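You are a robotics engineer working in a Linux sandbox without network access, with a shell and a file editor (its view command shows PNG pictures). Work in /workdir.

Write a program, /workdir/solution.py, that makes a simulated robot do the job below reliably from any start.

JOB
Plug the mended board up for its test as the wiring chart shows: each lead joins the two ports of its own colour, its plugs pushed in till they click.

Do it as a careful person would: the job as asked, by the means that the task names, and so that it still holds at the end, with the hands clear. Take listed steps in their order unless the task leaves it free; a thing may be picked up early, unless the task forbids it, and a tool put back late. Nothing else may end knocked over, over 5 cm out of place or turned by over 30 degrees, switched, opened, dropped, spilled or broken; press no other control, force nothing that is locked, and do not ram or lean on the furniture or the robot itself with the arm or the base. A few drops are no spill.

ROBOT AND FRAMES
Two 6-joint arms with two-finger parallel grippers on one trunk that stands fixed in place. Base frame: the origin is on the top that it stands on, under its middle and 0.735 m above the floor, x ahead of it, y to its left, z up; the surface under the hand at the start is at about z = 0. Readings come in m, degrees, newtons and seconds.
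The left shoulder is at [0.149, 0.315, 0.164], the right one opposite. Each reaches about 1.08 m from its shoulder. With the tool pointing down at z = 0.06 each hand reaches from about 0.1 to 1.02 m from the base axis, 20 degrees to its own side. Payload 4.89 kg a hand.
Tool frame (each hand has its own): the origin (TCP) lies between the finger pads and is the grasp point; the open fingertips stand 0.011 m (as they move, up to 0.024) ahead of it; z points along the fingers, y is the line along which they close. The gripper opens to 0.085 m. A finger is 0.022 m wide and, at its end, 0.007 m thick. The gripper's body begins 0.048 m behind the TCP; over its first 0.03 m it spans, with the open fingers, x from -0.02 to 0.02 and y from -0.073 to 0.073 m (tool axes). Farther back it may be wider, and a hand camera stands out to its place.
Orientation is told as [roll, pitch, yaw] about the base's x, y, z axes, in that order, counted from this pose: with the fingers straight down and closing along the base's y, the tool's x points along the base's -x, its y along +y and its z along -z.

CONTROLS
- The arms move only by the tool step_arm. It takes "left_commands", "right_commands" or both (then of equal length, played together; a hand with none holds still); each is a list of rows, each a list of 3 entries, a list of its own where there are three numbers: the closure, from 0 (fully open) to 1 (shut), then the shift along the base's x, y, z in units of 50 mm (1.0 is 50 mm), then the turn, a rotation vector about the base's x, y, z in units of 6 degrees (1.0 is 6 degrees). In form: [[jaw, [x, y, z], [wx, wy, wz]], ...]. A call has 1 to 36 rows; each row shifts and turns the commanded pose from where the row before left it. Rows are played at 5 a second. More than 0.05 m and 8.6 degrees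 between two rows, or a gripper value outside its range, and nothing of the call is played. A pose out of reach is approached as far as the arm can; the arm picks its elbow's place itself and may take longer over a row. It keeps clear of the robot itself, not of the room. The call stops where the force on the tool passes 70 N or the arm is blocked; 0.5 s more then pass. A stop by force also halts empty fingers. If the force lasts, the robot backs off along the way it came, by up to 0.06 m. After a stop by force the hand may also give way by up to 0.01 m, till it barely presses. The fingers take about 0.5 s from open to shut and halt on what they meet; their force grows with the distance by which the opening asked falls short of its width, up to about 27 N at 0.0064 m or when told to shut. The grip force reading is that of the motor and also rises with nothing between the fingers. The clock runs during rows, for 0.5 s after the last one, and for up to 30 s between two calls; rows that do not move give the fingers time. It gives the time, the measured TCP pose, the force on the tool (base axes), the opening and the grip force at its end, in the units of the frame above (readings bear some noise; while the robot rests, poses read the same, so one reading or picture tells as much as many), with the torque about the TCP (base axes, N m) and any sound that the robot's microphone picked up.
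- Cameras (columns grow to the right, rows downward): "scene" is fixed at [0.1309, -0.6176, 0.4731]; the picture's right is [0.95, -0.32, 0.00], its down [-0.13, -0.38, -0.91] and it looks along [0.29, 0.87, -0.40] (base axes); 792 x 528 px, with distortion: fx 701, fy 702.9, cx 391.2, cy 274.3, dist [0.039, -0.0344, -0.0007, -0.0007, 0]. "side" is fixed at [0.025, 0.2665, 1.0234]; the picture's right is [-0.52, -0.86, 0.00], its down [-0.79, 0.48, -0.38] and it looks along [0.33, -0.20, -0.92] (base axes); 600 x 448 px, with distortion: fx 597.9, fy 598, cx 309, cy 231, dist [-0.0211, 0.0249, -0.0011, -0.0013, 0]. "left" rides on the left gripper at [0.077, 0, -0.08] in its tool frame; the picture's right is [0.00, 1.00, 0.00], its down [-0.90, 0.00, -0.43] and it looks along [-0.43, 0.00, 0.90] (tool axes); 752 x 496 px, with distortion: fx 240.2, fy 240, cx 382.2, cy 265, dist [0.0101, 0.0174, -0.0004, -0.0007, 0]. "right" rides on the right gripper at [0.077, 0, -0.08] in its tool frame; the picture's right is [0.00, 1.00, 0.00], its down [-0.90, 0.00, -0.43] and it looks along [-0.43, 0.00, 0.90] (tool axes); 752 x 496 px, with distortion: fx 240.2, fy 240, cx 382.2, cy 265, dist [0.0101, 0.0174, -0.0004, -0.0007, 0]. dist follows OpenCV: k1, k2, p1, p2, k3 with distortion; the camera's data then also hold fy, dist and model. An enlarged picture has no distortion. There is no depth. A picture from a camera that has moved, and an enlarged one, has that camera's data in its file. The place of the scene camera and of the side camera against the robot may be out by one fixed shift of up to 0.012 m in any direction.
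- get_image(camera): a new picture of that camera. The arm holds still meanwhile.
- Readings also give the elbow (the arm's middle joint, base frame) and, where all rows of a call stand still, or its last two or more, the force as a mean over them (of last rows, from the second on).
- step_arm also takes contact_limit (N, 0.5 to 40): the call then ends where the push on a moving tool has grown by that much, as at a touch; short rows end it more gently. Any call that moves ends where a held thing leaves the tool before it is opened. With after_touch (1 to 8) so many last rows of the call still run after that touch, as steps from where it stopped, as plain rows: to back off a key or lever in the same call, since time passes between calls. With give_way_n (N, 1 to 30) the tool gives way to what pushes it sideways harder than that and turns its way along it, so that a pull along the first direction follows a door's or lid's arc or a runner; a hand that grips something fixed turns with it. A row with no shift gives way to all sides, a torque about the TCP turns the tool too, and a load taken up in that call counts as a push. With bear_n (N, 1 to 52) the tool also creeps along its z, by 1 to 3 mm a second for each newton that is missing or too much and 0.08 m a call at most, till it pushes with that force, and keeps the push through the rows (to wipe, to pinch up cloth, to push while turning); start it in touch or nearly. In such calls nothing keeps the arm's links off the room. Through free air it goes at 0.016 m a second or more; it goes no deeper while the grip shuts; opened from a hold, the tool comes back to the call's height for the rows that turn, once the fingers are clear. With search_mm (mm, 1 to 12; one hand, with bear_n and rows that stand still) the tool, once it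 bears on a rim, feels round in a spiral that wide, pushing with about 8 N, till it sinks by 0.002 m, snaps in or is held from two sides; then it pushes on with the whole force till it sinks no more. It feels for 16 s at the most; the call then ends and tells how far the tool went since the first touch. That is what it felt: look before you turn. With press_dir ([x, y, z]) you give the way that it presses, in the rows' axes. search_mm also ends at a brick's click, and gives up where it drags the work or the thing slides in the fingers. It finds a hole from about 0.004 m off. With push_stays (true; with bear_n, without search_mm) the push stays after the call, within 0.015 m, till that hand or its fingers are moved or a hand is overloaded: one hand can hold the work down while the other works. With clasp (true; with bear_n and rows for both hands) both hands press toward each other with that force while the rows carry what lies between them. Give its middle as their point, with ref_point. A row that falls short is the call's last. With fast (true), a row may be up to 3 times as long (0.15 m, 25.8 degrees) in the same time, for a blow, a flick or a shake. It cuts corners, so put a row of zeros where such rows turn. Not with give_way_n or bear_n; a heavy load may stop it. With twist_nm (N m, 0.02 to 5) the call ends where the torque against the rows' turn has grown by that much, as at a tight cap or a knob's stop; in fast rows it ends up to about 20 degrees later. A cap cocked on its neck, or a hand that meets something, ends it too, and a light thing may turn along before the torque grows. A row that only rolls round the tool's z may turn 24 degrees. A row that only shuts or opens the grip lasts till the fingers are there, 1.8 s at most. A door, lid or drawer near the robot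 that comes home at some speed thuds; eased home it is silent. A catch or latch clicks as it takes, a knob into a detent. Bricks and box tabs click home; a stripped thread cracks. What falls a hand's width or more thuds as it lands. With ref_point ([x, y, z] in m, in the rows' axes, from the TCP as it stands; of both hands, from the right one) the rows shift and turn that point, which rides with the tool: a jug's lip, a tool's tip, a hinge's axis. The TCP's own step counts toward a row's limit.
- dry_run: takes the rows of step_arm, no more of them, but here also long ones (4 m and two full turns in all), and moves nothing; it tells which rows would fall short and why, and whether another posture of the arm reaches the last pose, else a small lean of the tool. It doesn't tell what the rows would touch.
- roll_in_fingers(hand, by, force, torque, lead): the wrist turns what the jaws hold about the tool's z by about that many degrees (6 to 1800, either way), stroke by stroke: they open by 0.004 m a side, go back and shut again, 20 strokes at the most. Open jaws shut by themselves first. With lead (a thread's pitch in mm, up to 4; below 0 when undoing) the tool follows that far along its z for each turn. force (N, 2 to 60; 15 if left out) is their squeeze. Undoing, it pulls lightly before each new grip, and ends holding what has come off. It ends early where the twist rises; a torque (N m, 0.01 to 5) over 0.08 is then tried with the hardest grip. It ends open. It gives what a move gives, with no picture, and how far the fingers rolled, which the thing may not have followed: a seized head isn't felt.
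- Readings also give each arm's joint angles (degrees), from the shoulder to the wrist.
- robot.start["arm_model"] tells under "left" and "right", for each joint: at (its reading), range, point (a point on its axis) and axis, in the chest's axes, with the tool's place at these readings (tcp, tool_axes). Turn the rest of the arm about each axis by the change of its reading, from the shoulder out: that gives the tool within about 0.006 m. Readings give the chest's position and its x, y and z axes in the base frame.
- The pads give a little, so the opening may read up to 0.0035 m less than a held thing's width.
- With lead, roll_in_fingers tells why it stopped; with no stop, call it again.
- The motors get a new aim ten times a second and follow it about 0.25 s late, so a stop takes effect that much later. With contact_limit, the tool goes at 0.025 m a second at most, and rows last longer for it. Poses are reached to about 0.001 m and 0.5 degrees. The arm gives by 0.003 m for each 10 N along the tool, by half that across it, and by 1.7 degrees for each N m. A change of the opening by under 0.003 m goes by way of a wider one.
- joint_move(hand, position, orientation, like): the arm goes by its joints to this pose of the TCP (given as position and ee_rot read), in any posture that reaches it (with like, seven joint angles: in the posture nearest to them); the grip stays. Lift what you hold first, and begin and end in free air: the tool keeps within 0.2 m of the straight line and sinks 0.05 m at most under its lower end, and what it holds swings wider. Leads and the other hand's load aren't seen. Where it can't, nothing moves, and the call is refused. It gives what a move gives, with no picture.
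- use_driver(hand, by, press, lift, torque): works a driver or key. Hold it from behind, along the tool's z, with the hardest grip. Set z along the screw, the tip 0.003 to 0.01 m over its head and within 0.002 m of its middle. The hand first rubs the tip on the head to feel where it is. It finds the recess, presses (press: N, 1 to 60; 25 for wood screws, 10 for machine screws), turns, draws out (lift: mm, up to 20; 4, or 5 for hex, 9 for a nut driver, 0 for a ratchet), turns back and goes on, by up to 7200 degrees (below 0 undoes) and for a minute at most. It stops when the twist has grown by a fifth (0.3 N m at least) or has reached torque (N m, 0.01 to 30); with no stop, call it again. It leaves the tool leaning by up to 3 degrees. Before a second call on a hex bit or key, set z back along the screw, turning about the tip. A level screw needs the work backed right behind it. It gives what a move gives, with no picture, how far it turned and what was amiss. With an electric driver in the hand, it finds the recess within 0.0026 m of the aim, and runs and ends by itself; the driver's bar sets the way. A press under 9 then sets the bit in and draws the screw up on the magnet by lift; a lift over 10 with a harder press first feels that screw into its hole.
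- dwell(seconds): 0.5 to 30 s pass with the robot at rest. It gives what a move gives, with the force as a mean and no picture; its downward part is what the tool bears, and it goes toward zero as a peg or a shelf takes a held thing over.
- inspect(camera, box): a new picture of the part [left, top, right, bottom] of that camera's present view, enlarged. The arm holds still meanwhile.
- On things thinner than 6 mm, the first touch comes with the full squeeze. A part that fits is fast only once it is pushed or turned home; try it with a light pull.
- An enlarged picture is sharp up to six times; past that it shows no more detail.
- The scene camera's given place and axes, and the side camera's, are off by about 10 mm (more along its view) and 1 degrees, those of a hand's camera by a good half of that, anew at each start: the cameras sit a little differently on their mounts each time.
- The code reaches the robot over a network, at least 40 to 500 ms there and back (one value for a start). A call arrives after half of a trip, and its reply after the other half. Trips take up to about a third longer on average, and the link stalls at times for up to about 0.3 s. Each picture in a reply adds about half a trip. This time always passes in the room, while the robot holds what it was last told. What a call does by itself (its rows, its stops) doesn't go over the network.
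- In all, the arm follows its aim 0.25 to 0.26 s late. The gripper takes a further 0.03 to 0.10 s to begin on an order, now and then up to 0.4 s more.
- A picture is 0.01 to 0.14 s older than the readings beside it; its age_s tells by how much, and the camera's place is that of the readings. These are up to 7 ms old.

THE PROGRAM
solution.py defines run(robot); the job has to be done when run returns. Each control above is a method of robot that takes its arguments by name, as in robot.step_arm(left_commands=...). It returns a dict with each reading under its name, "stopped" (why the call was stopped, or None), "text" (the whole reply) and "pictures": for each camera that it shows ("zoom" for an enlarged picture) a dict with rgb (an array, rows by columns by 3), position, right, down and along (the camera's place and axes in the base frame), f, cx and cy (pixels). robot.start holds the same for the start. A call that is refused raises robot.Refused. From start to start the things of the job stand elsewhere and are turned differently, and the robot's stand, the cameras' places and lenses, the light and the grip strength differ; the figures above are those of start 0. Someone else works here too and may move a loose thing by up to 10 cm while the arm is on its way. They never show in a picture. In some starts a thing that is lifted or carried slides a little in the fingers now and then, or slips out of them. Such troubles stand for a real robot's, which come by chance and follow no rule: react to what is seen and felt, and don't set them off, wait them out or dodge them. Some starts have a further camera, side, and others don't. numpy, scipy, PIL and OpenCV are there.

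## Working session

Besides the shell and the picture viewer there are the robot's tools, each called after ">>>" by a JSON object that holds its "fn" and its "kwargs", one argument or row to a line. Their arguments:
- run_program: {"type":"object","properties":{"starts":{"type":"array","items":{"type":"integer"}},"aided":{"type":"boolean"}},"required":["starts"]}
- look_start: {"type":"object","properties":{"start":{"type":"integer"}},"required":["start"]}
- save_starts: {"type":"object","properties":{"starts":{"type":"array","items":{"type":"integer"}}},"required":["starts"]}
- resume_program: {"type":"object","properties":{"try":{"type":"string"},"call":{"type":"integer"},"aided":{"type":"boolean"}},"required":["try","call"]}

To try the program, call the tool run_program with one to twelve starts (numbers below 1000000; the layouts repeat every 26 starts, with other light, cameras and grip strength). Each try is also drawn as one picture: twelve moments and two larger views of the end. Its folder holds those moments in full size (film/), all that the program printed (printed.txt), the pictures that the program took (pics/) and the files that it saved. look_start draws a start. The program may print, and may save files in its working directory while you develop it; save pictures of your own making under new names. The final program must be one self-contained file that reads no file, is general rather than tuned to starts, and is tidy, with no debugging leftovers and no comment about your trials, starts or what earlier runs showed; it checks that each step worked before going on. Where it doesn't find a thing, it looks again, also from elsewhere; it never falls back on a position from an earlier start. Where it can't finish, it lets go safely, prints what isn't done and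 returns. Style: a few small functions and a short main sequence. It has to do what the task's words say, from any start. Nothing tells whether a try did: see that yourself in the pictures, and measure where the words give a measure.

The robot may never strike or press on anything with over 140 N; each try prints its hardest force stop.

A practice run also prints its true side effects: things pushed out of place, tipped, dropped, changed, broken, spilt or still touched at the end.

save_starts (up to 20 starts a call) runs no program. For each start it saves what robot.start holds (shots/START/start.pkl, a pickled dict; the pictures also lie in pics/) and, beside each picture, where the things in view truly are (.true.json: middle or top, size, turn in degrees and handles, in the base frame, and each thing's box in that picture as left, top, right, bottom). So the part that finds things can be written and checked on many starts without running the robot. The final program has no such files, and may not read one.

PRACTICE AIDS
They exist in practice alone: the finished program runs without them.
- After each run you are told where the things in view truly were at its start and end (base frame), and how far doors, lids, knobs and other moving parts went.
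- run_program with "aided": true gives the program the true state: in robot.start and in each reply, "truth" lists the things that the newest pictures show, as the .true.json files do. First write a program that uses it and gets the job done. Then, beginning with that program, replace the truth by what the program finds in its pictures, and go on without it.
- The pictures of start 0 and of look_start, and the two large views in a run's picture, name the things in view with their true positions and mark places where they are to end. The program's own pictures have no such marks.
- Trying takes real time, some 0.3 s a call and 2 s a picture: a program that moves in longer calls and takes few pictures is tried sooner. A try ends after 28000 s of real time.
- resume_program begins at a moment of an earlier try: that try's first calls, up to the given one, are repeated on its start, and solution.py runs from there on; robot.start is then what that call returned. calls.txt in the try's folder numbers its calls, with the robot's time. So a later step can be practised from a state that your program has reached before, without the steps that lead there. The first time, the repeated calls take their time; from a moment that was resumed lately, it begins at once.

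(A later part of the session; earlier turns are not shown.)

View /workdir/dev/m1.png

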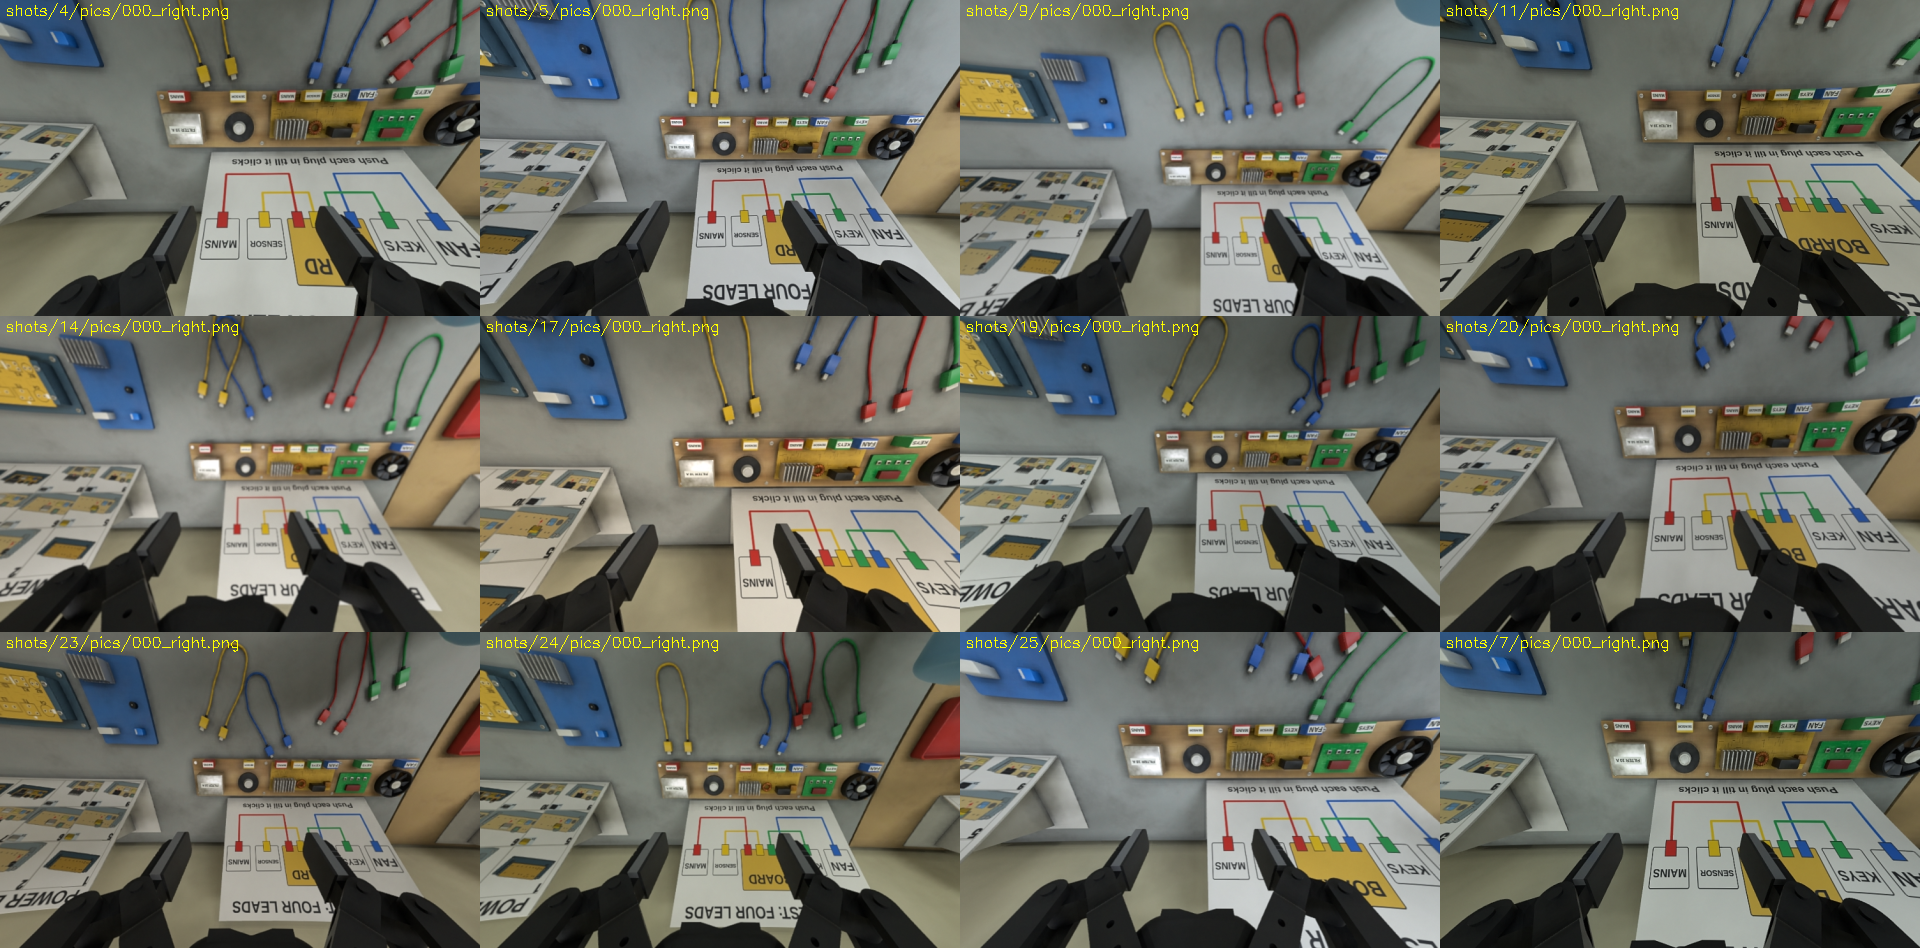

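```bash
cd /workdir; ls; ls dev runs; cat dev/base.py; cat dev/aid.py; cat dev/geo.py
```

```text
dev
pics
runs
shots
solution.py
start0
dev:
aid.py
base.py
cal.py
colstat.py
geo.py
m1.png
m2.png
mont.py
portgeo.py
sm.py
truth.py

runs:
003_start0
004_start0
005_start0
006_start0
007_start0
008_start0
009_start0
010_start0
import numpy as np, pickle
from scipy.spatial.transform import Rotation as Rot
class X:
    def __init__(s, robot):
        s.robot=robot; s.r=robot.start; s.shots=[]
        s.cmd={h:(np.array(s.r[h+'_position']), Rot.from_euler('xyz', s.r[h+'_ee_rot'], degrees=True)) for h in ('left','right')}
        s.jaw={h:1-s.r[h+'_gripper_width']/0.085 if s.r[h+'_grasp_force']<5 else 1 for h in ('left','right')}
        s.jaw={h:float(np.clip(v,0,1)) for h,v in s.jaw.items()}
    def rows(s, hand, p, rpy, jaw, step=0.04):
        p0,R0=s.cmd[hand]
        R1 = Rot.from_euler('xyz', rpy, degrees=True) if rpy is not None else R0
        d = np.array(p)-p0; w = np.degrees((R1*R0.inv()).as_rotvec())
        n = int(min(33,max(1, np.ceil(np.linalg.norm(d)/step), np.ceil(np.linalg.norm(w)/8))))
        return [[jaw, list(d/n/0.05), list(w/n/6)]]*n, R1
    def move(s, hand, p, rpy=None, jaw=None, step=0.04, rest=0, **kw):
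        if jaw is not None: s.jaw[hand]=jaw
        rows,R1=s.rows(hand,p,rpy,s.jaw[hand],step)
        rows=rows+[[s.jaw[hand],[0,0,0],[0,0,0]]]*rest
        s.r = s.robot.step_arm(**{hand+'_commands': rows}, **kw)
        s.cmd[hand]=(np.array(p,float),R1)
        s.show(hand, f'move {np.round(p,4)} {rpy}')
        if s.r['stopped'] or kw: s.sync(hand)
    def sync(s,h): s.cmd[h]=(np.array(s.r[h+'_position']), Rot.from_euler('xyz', s.r[h+'_ee_rot'], degrees=True))
    def show(s, h, tag=''):
        r=s.r
        extra=[l for l in r['text'].split('\n') if not l.startswith(('left_','right_','chest','time_s','stopped in')) and 'joints allow' not in l]
        print(r['time_s'], h, tag, '->', r[h+'_position'], r[h+'_ee_rot'], 'F',r[h+'_contact_force'],'M',r[h+'_moment'],'w',r[h+'_gripper_width'],r[h+'_grasp_force'], (r['stopped'] or '')[:70], extra)
    def dwell(s,h,t=0.5):
        s.r=s.robot.dwell(seconds=t); s.show(h,'dwell')
    def snap(s, cam, box=None, tag=''):
        r = s.robot.inspect(camera=cam, box=[int(b) for b in box]) if box is not None else s.robot.get_image(camera=cam)
        p=dict(list(r['pictures'].values())[0]); p['cam']=cam; p['tag']=tag; p['read']={k:v for k,v in s.r.items() if k!='pictures'}; p['truth']=r.get('truth')
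        s.shots.append(p); return p
    def save(s): pickle.dump(s.shots, open('shots.pkl','wb'))
def proj(p,P):
    d=np.array(P)-p['position']; z=d@p['along']
    return np.array([p['cx']+p['f']*(d@p['right'])/z, p['cy']+p['f']*(d@p['down'])/z])
PY={'red':[-0.0852,0.104],'yellow':[0.0198,0.148],'green':[0.192,0.32],'blue':[0.236,0.425]}
H='left'
def survey(x,tag='o'):
    p=x.cmd[H][0]
    x.move(H,[p[0],p[1],0.15]); x.move(H,[0.33,0.17,0.27],[0,15,0],jaw=0.3)
    s=x.snap(H,tag=tag); out={}
    for col in PY:
        lead=[t for t in s['truth'] if t['name']==col+' lead']
        out[col]=[]
        for t in s['truth']:
            if t['name']==col+' plug':
                c=np.array(t['centre']); a=np.radians(t['yaw']+90)
                e=min(lead[0]['corners'],key=lambda q:abs(np.linalg.norm(np.array(q)-c)-0.019))
                if (c-e)@[np.cos(a),np.sin(a),0]<0: a+=np.pi
                out[col].append((c,(np.degrees(a)+180)%360-180,t['tilt'],t['foot_top_z'][1]))
    print('SURVEY',' '.join(f"{k[0]}({c[0]:.3f},{c[1]:.3f},{c[2]:.3f},{a:.0f},{ti})" for k in out for c,a,ti,top in out[k]))
    return out
def pick(x,plug):
    c,yaw,_,_=plug; d=np.array([np.cos(np.radians(yaw)),np.sin(np.radians(yaw)),0])
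    th=0 if np.hypot(c[0]-0.06,c[1]-0.42)>0.26 else 25
    R=Rot.from_euler('xyz',[0,th,yaw],degrees=True)
    corner=c+d*(0.005 if th==0 else 0.001); corner[2]=0.0012
    g=corner-R.apply([0.011,0,-0.0242])
    x.move(H,g+[0,0,0.06],[0,th,yaw],jaw=0.6,rest=1)
    x.move(H,g,step=0.01,rest=1); x.move(H,g,jaw=1,rest=2)
    P=np.array(x.r[H+'_position']); Rm=Rot.from_euler('xyz',x.r[H+'_ee_rot'],degrees=True)
    tip=Rm.inv().apply(c+0.019*d-P); tip[1]=0
    x.move(H,g+[0,0,0.05],step=0.02)
    return tip,th
def put(x,held,y):
    tip,th=held; R=Rot.from_euler('xyz',[0,th,0],degrees=True)
    p=np.array([0.386,y,0.0325])-R.apply(tip)
    x.move(H,p+[-0.02,0,0.025],[0,th,0],step=0.02); x.move(H,p-[0.006,0,0]); x.move(H,p,rest=1)
    x.move(H,p+[0.024,0,0],step=0.002,contact_limit=16)
    x.move(H,x.cmd[H][0],jaw=0.68,rest=1); x.move(H,x.cmd[H][0]+[0,0,0.05])
def drop(x,held,xy,yaw):
    tip,th=held; R=Rot.from_euler('xyz',[0,th,yaw],degrees=True); d=np.array([np.cos(np.radians(yaw)),np.sin(np.radians(yaw)),0])
    p=np.array([*xy,0.007])+0.019*d-R.apply(tip)
    x.move(H,p+[0,0,0.05],[0,th,yaw],step=0.02); x.move(H,p,step=0.02)
    x.move(H,p,jaw=0.6,rest=1); x.move(H,p+[0,0,0.05])
def free(S,col): return sorted([p for p in S[col] if p[0][2]<0.025],key=lambda p:p[0][1])
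import sys; sys.path.insert(0,'/workdir/dev')
from cal import *
from scipy.ndimage import map_coordinates, gaussian_filter1d
def project(p,c,P):
    o,R=pose(p,c); d=(np.asarray(P)-o)@R; x=d[...,0]/d[...,2]; y=d[...,1]/d[...,2]
    k=p.get('dist',np.zeros(5)); r=x*x+y*y; g=1+r*(k[0]+r*(k[1]+r*k[4]))
    x,y=x*g+2*k[2]*x*y+k[3]*(r+2*x*x), y*g+k[2]*(r+2*y*y)+2*k[3]*x*y
    return np.stack([p['cx']+p['f']*x,p['cy']+p.get('fy',p['f'])*y],-1)
def ray(p,c,uv):
    o,R=pose(p,c); return o, norm(p,uv)@R.T
def hit(p,c,uv,ax,v):
    o,d=ray(p,c,uv); return o+d*((v-o[ax])/d[:,ax])[:,None]
def tri(L):
    A=np.zeros((3,3)); b=np.zeros(3)
    for o,d in L:
        d=d/np.linalg.norm(d); M=np.eye(3)-np.outer(d,d); A+=M; b+=M@o
    x=np.linalg.solve(A,b)
    return x,[np.linalg.norm(np.cross(x-o,d/np.linalg.norm(d))) for o,d in L]
if __name__=='__main__':
    S=pickle.load(open('/workdir/runs/004_start0/shots.pkl','rb'))
    C={'right':np.r_[np.array([-5.69,1.59,7.27])/1000,np.radians([.206,-.35,.047])],'left':np.r_[np.array([-2.55,-.37,11.64])/1000,np.radians([.118,.015,-.72])]}
    # label centres
    for h in C:
      for y in [-0.085,0.025,0.11,0.148,0.19,0.23,0.32,0.43]:
        L=[]
        for s in S:
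            if s['cam']!=h or s['tag'] not in('cal2','port'): continue
            u=project(s,C[h],[0.415,y,0.04])
            if not(20<u[0]<730 and 20<u[1]<300): continue
            hsv=cv2.cvtColor(s['rgb'],cv2.COLOR_RGB2HSV)
            m=((s['rgb'].min(2)>115)&(hsv[...,1]<60)).astype(np.uint8)
            m=cv2.morphologyEx(m,cv2.MORPH_CLOSE,np.ones((3,3)))
            best=None
            for cn in cv2.findContours(m,cv2.RETR_EXTERNAL,cv2.CHAIN_APPROX_NONE)[0]:
                hu=cv2.convexHull(cn); M=cv2.moments(hu)
                if M['m00']<60 or M['m00']>1500: continue
                q=np.array([M['m10'],M['m01']])/M['m00']
                if np.linalg.norm(q-u)<14: best=q
            if best is not None:
                o,d=ray(s,C[h],best); L.append((o,d[0]))
        if len(L)>2:
            x,e=tri(L); print(h,y,x.round(4),(np.array(e)*1000).round(1))
```

```bash
cd /workdir; cat dev/cal.py; cat dev/portgeo.py; cat dev/truth.py; cat dev/sm.py; cat dev/mont.py
```

```text
import pickle,cv2,numpy as np,itertools,time
from scipy.optimize import least_squares
from scipy.spatial.transform import Rotation as Rot
def axes(p): 
    return Rot.from_matrix(np.array([p['right'],p['down'],p['along']]).T).as_matrix()
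def Kof(p): return np.array([[p['f'],0,p['cx']],[0,p.get('fy',p['f']),p['cy']],[0,0,1.]])
def norm(p,uv):
    uv=np.asarray(uv,float).reshape(-1,1,2)
    n=cv2.undistortPoints(uv,Kof(p),np.asarray(p.get('dist',np.zeros(5)),float)).reshape(-1,2)
    return np.c_[n,np.ones(len(n))]
def pose(p,c):
    R=axes(p); return p['position']+R@c[:3], R@Rot.from_rotvec(c[3:6]).as_matrix()
def feats(p):
    g=cv2.cvtColor(p['rgb'],cv2.COLOR_RGB2GRAY)
    m=np.full(g.shape,255,np.uint8)
    k,d=cv2.SIFT_create(contrastThreshold=0.02,enable_precise_upscale=True).detectAndCompute(g,m)
    return np.array([q.pt for q in k]),d
def epi(c,P,M):
    po=[pose(p,c) for p in P]; out=[]
    for i,j,a,b in M:
        ra=a@po[i][1].T; rb=b@po[j][1].T; t=po[j][0]-po[i][0]
        na=np.cross(t,rb)@po[i][1]; nb=np.cross(ra,t)@po[j][1]
        e=np.einsum('ij,ij->i',na,a)
        out.append(240*e/np.sqrt((na[:,:2]**2).sum(1)+(nb[:,:2]**2).sum(1)))
    return np.concatenate(out)
def calib(P,verbose=True):
    F=[feats(p) for p in P]; M=[]
    bf=cv2.BFMatcher()
    for i,j in itertools.combinations(range(len(P)),2):
        mm=[(a.queryIdx,a.trainIdx) for a,b in bf.knnMatch(F[i][1],F[j][1],k=2) if a.distance<0.75*b.distance]
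        if not mm: continue
        mm=np.array(mm); ua,ub=F[i][0][mm[:,0]],F[j][0][mm[:,1]]
        ok=np.linalg.norm(ua-ub,axis=1)>3
        if ok.sum()<3: continue
        a,b=norm(P[i],ua[ok]),norm(P[j],ub[ok])
        e=epi(np.zeros(6),P,[(i,j,a,b)]); ok=abs(e)<15
        M.append((i,j,a[ok],b[ok]))
    c=np.zeros(6)
    for fs in (3,1,0.3):
        r=least_squares(lambda c:epi(c,P,M),c,loss='cauchy',f_scale=fs,x_scale=[.001]*3+[.005]*3); c=r.x
    e=epi(c,P,M)
    if verbose: print(len(e),'matches',(abs(e)<1).sum(),'inl, med',np.median(abs(e)).round(3),'c mm',(c[:3]*1000).round(2),'deg',np.degrees(c[3:]).round(3))
    return c
if __name__=='__main__':
    S=pickle.load(open('/workdir/runs/004_start0/shots.pkl','rb'))
    for h in ('right','left'):
        for tag in (['cal'],['cal2'],['cal2','port']):
            P=[s for s in S if s['cam']==h and s['tag'] in tag]
            t=time.time(); calib(P); print(time.time()-t)
        P=[s for s in S if s['cam']==h and s['tag']=='cal2']
        for sub in ([0,1,2,3,4],[0,5,6,7,1],[1,2,3,7],[0,1,2,7]):
            print(sub,end=' '); calib([P[k] for k in sub])
from geo import *
S=pickle.load(open('/workdir/runs/004_start0/shots.pkl','rb'))
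C={'right':np.r_[np.array([-5.69,1.59,7.27])/1000,np.radians([.206,-.35,.047])],'left':np.r_[np.array([-2.55,-.37,11.64])/1000,np.radians([.118,.015,-.72])]}
def quad(p,chan,mask,sign):
    cn=max(cv2.findContours(mask.astype(np.uint8),cv2.RETR_EXTERNAL,cv2.CHAIN_APPROX_NONE)[0],key=cv2.contourArea)
    hu=cv2.convexHull(cn); q=cv2.approxPolyN(hu,4).reshape(4,2).astype(float)
    ctr=q.mean(0); q=q[np.argsort(np.arctan2(*(q-ctr).T[::-1]))]
    L=[]
    for a,b in zip(q,np.roll(q,-1,0)):
        t=(b-a)/np.linalg.norm(b-a); n=np.array([t[1],-t[0]])
        s=np.linspace(.12,.88,30)[:,None]*(b-a)+a; r=np.arange(-5,5.01,.25)
        pts=s[:,None]+r[None,:,None]*n
        pr=map_coordinates(chan,[pts[...,1],pts[...,0]],order=1)
        g=sign*gaussian_filter1d(pr,4,axis=1,order=1)
        k=g[:,1:-1].argmax(1)+1; i=np.arange(len(k)); d=0.5*(g[i,k-1]-g[i,k+1])/(g[i,k-1]-2*g[i,k]+g[i,k+1])
        e=s+(r[k]+d*.25)[:,None]*n
        vx,vy,x0,y0=cv2.fitLine(e.astype(np.float32),cv2.DIST_HUBER,0,.01,.01).ravel(); L.append(np.cross([x0,y0,1],[x0+vx,y0+vy,1]))
    out=[np.cross(L[i-1],L[i]) for i in range(4)]
    return np.array([o[:2]/o[2] for o in out])
for i in (17,19,21,23,41,43,45):
    p=S[i]; c=C[p['cam']]; im=p['rgb'].astype(np.float32); mn=im.min(2); ch=im.max(2)-mn
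    def comp(m,near):
        n,lab,st,ce=cv2.connectedComponentsWithStats(m.astype(np.uint8))
        k=min([k for k in range(1,n) if st[k,4]>2500],key=lambda k:np.linalg.norm(ce[k]-near)); return lab==k
    ctr={17:440,19:390,21:385,23:450,41:420,43:465,45:405}[i]
    lq=quad(p,mn,comp((mn>130)&(ch<40),[ctr,340]),-1)
    hq=quad(p,ch,comp(ch<35,[ctr,175]),1)
    iq=quad(p,mn,comp((im.max(2)<60),[ctr,175]),1)
    Lw=hit(p,c,lq,2,0.0443)*1000
    print(i,'label ctr',Lw.mean(0).round(2),'w',(Lw[1,1]-Lw[0,1]).round(2),(Lw[2,1]-Lw[3,1]).round(2),'d',(Lw[3,0]-Lw[0,0]).round(2),(Lw[2,0]-Lw[1,0]).round(2),'yaw',np.degrees(np.arctan2(Lw[0,0]-Lw[1,0]+Lw[3,0]-Lw[2,0],Lw[1,1]-Lw[0,1]+Lw[2,1]-Lw[3,1])).round(2))
    # x of the face from the symmetry + view
    for nm,q in (('frame',hq),('dark',iq)):
        H=hit(p,c,q,0,0.390)*1000
        print('    ',nm,H.mean(0).round(2),'w',(H[1,1]-H[0,1]).round(2),(H[2,1]-H[3,1]).round(2),'h',(H[3,2]-H[0,2]).round(2),(H[2,2]-H[1,2]).round(2))
    if i in(21,): 
        print('top front edge',hit(p,c,[[385,271],[385,376]],2,0.0443), 'bottom',hit(p,c,[[385,88]],0,0.39))
import json,glob,pickle,numpy as np
def truth(s):
    seen={}
    for f in glob.glob(f'/workdir/shots/{s}/pics/*.true.json'):
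        for t in json.load(open(f))['things']:
            seen[(t['name'],tuple(t['centre']))]=t
    return list(seen.values())
def start(s): return pickle.load(open(f'/workdir/shots/{s}/start.pkl','rb'))
if __name__=='__main__':
  names=set()
  for s in range(26):
    T=truth(s); d=start(s)
    names|={t['name'] for t in T}
    o=f'{s:2d} '
    for t in T:
        if t['name']=='wiring chart': o+=f"chart {t['centre'][:2]} {t['yaw']} "
    o+=f" L{d['left_position']} R{d['right_position']} {list(d['pictures'])}"
    print(o)
    print('    ',' '.join(f"{t['name'][0]}({t['centre'][0]:.3f},{t['centre'][1]:.3f},{t['centre'][2]:.3f},{t['yaw']+90:.0f})" for t in sorted(T,key=lambda t:-t['centre'][1]) if 'plug' in t['name']))
  print(names)
import sys,pickle,cv2
sys.path.insert(0,'/workdir/dev')
from mont import mont
S=pickle.load(open(sys.argv[1]+'/shots.pkl','rb'))
tags=sys.argv[2].split(',')
ims=[]
for i,s in enumerate(S):
    if s['tag'] in tags or tags==['all']:
        im=s['rgb'][...,::-1].copy(); cv2.putText(im,f"{i} {s['cam']} {s['tag']}",(5,20),0,0.7,(0,255,255),2); ims.append(im)
if len(sys.argv)>5: ims=eval('ims['+sys.argv[5]+']')
mont(ims,'/workdir/dev/m1.png',int(sys.argv[3]),int(sys.argv[4]))
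import sys, cv2, numpy as np
def mont(files,out,cols=3,w=660):
    ims=[]
    for f in files:
        im=cv2.imread(f) if isinstance(f,str) else f
        if im is None: im=np.zeros((100,150,3),np.uint8)
        im=cv2.resize(im,(w,int(im.shape[0]*w/im.shape[1])),interpolation=cv2.INTER_AREA if im.shape[1]>w else cv2.INTER_CUBIC)
        if isinstance(f,str): cv2.putText(im,f[-34:],(5,15),0,0.5,(0,255,255),1)
        ims.append(im)
    h=max(i.shape[0] for i in ims)
    ims=[np.pad(i,((0,h-i.shape[0]),(0,0),(0,0))) for i in ims]
    while len(ims)%cols: ims.append(np.zeros_like(ims[0]))
    cv2.imwrite(out,np.vstack([np.hstack(ims[i:i+cols]) for i in range(0,len(ims),cols)]))
if __name__=='__main__':
    mont(sys.argv[4:],sys.argv[1],int(sys.argv[2]),int(sys.argv[3]))
```

View /workdir/start0/pics/000_scene.png

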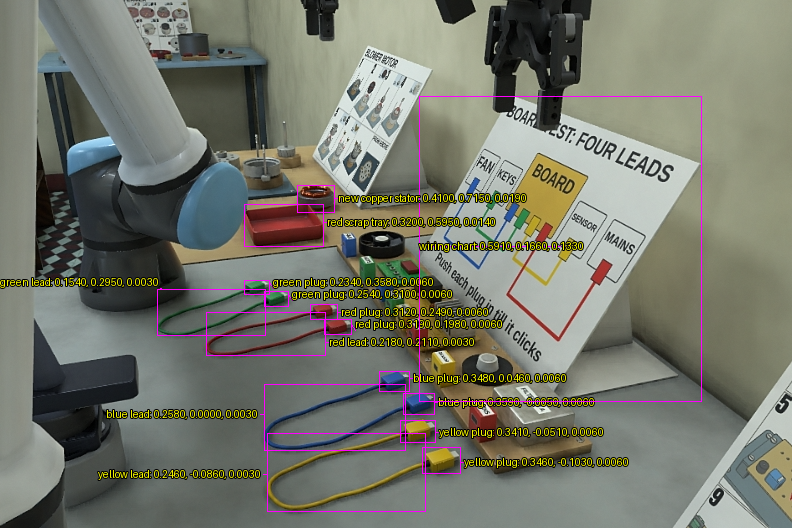

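```bash
cd /workdir; python3 - <<'E'
import pickle
for r in ('004','005','006','009','010'):
    S=pickle.load(open(f'runs/{r}_start0/shots.pkl','rb'))
    print(r,[(i,s['cam'][0],s['tag']) for i,s in enumerate(S)])
E
python3 dev/sm.py runs/004_start0 cal2 3 660 8:17
```

```text
004 [(0, 'r', 'cal'), (1, 'r', 'cal2'), (2, 'r', 'cal'), (3, 'r', 'cal2'), (4, 'r', 'cal'), (5, 'r', 'cal2'), (6, 'r', 'cal'), (7, 'r', 'cal2'), (8, 'r', 'cal'), (9, 'r', 'cal2'), (10, 'r', 'cal'), (11, 'r', 'cal2'), (12, 'r', 'cal'), (13, 'r', 'cal2'), (14, 'r', 'cal'), (15, 'r', 'cal2'), (16, 'r', 'port'), (17, 'r', 'portz'), (18, 'r', 'port'), (19, 'r', 'portz'), (20, 'r', 'port'), (21, 'r', 'portz'), (22, 'r', 'port'), (23, 'r', 'portz'), (24, 'l', 'cal'), (25, 'l', 'cal2'), (26, 'l', 'cal'), (27, 'l', 'cal2'), (28, 'l', 'cal'), (29, 'l', 'cal2'), (30, 'l', 'cal'), (31, 'l', 'cal2'), (32, 'l', 'cal'), (33, 'l', 'cal2'), (34, 'l', 'cal'), (35, 'l', 'cal2'), (36, 'l', 'cal'), (37, 'l', 'cal2'), (38, 'l', 'cal'), (39, 'l', 'cal2'), (40, 'l', 'port'), (41, 'l', 'portz'), (42, 'l', 'port'), (43, 'l', 'portz'), (44, 'l', 'port'), (45, 'l', 'portz'), (46, 'l', 'port'), (47, 'l', 'portz')]
005 [(0, 'r', 'a'), (1, 'r', 'a'), (2, 'r', 'a'), (3, 'r', 'a'), (4, 'r', 'a'), (5, 'r', 'a'), (6, 'r', 'a'), (7, 'r', 'a'), (8, 'r', 'a'), (9, 'r', 'a'), (10, 's', 'a'), (11, 'r', 'a')]
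006 [(0, 'r', 'a'), (1, 'r', 'a'), (2, 'r', 'a'), (3, 'r', 'a'), (4, 'r', 'a'), (5, 'r', 'a'), (6, 'r', 'a'), (7, 'r', 'a'), (8, 'r', 'a')]
009 [(0, 'l', 'o'), (1, 'l', 'o'), (2, 'l', 'o'), (3, 'l', 'o'), (4, 'l', 'o'), (5, 'l', 'o'), (6, 'l', 'o'), (7, 'l', 'o'), (8, 'l', 'o')]
010 [(0, 'l', 'o'), (1, 'l', 'o'), (2, 'l', 'o'), (3, 'l', 'o'), (4, 'l', 'o'), (5, 'l', 'o'), (6, 'l', 'o'), (7, 'l', 'o'), (8, 'l', 'o'), (9, 'l', 'o'), (10, 's', 's')]
```

View /workdir/dev/m1.png

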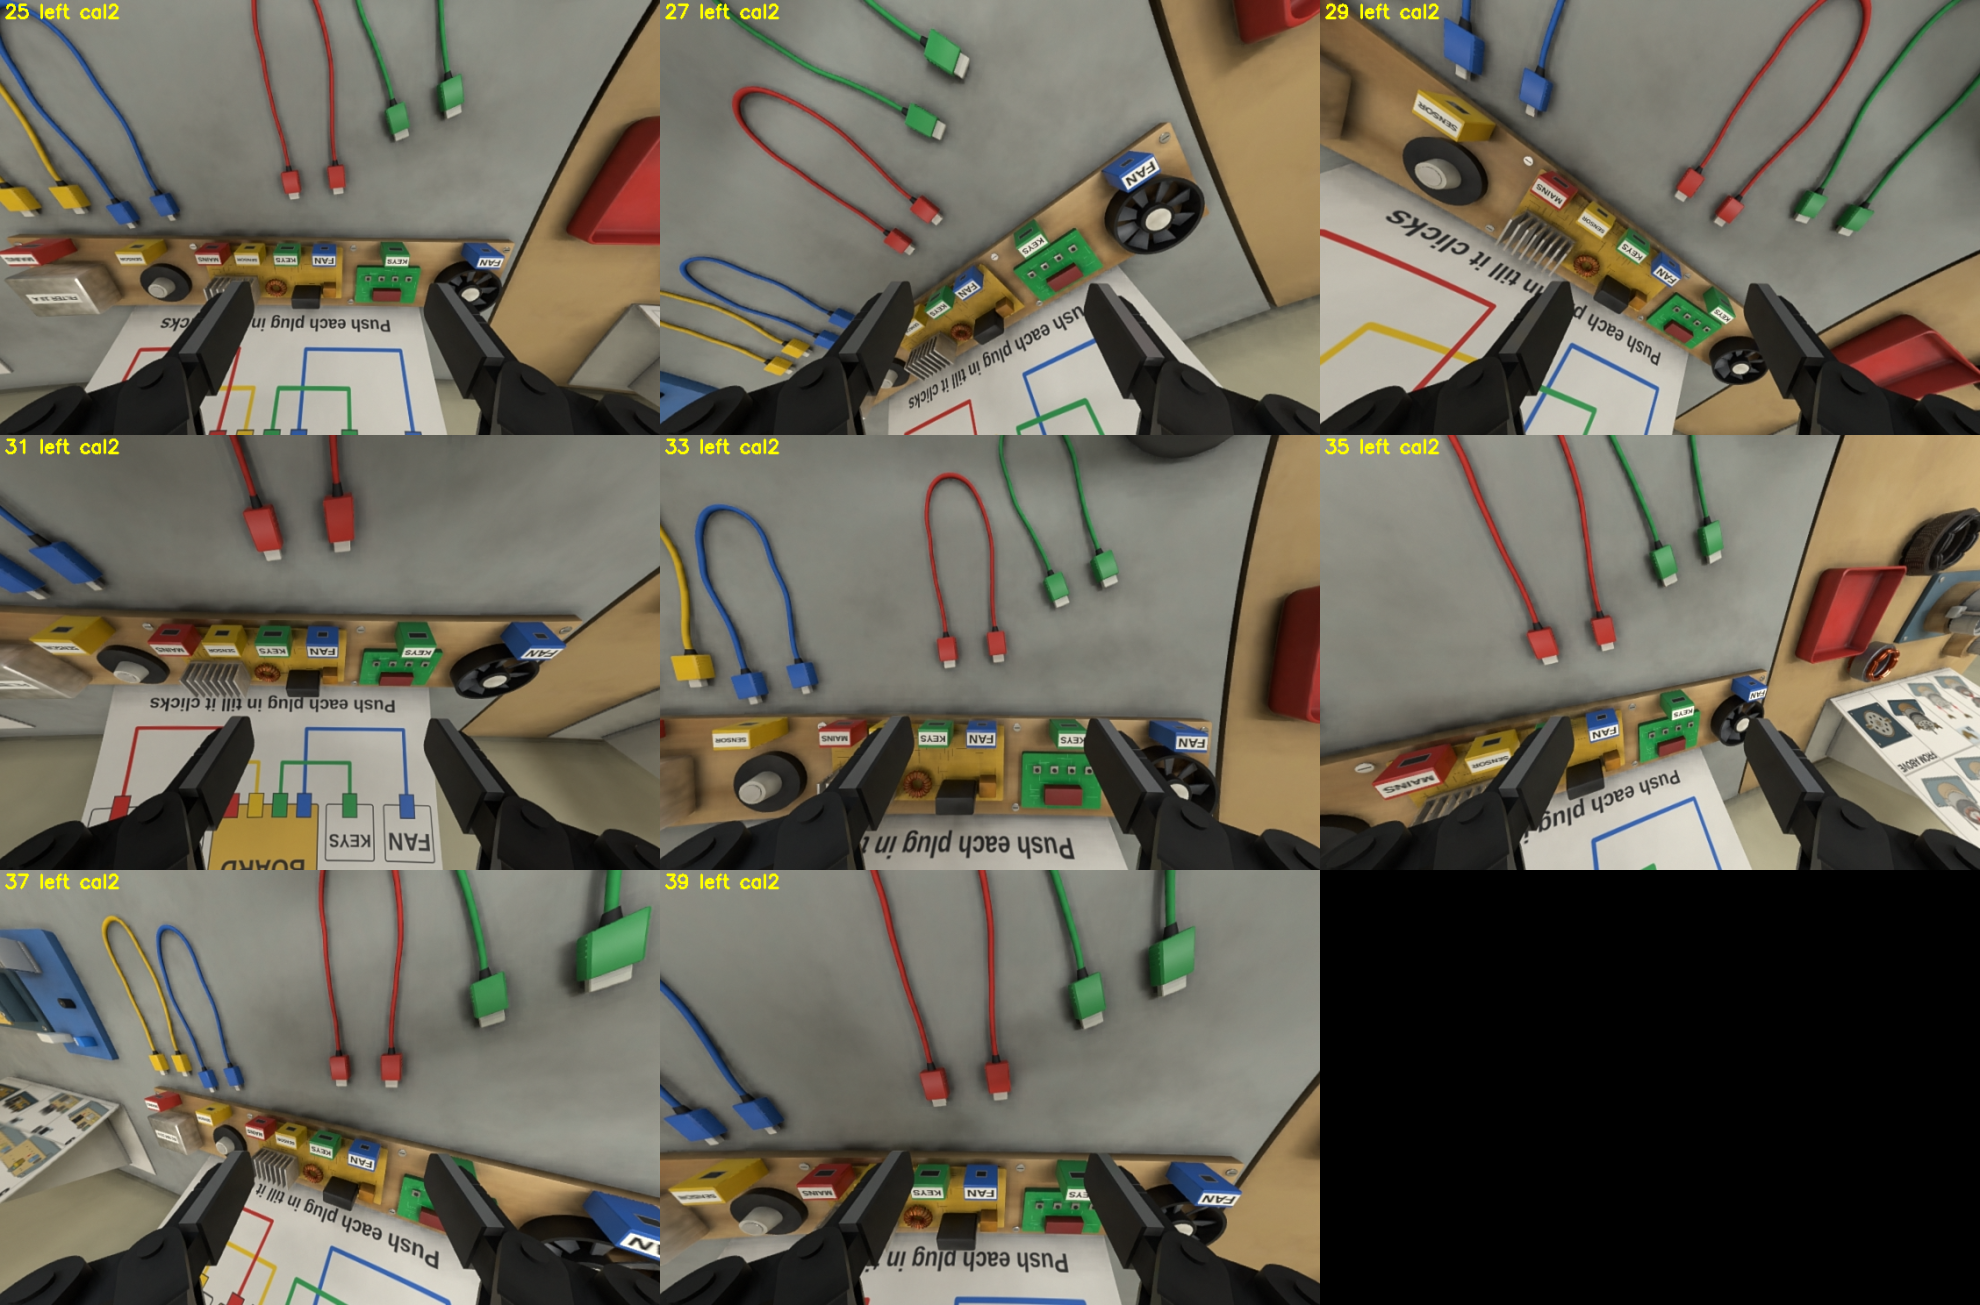

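```bash
cd /workdir; python3 dev/sm.py runs/005_start0 all 4 480; cp dev/m1.png dev/m2.png; python3 dev/sm.py runs/004_start0 port,portz 4 480 8:16
```

```text
(no output)
```

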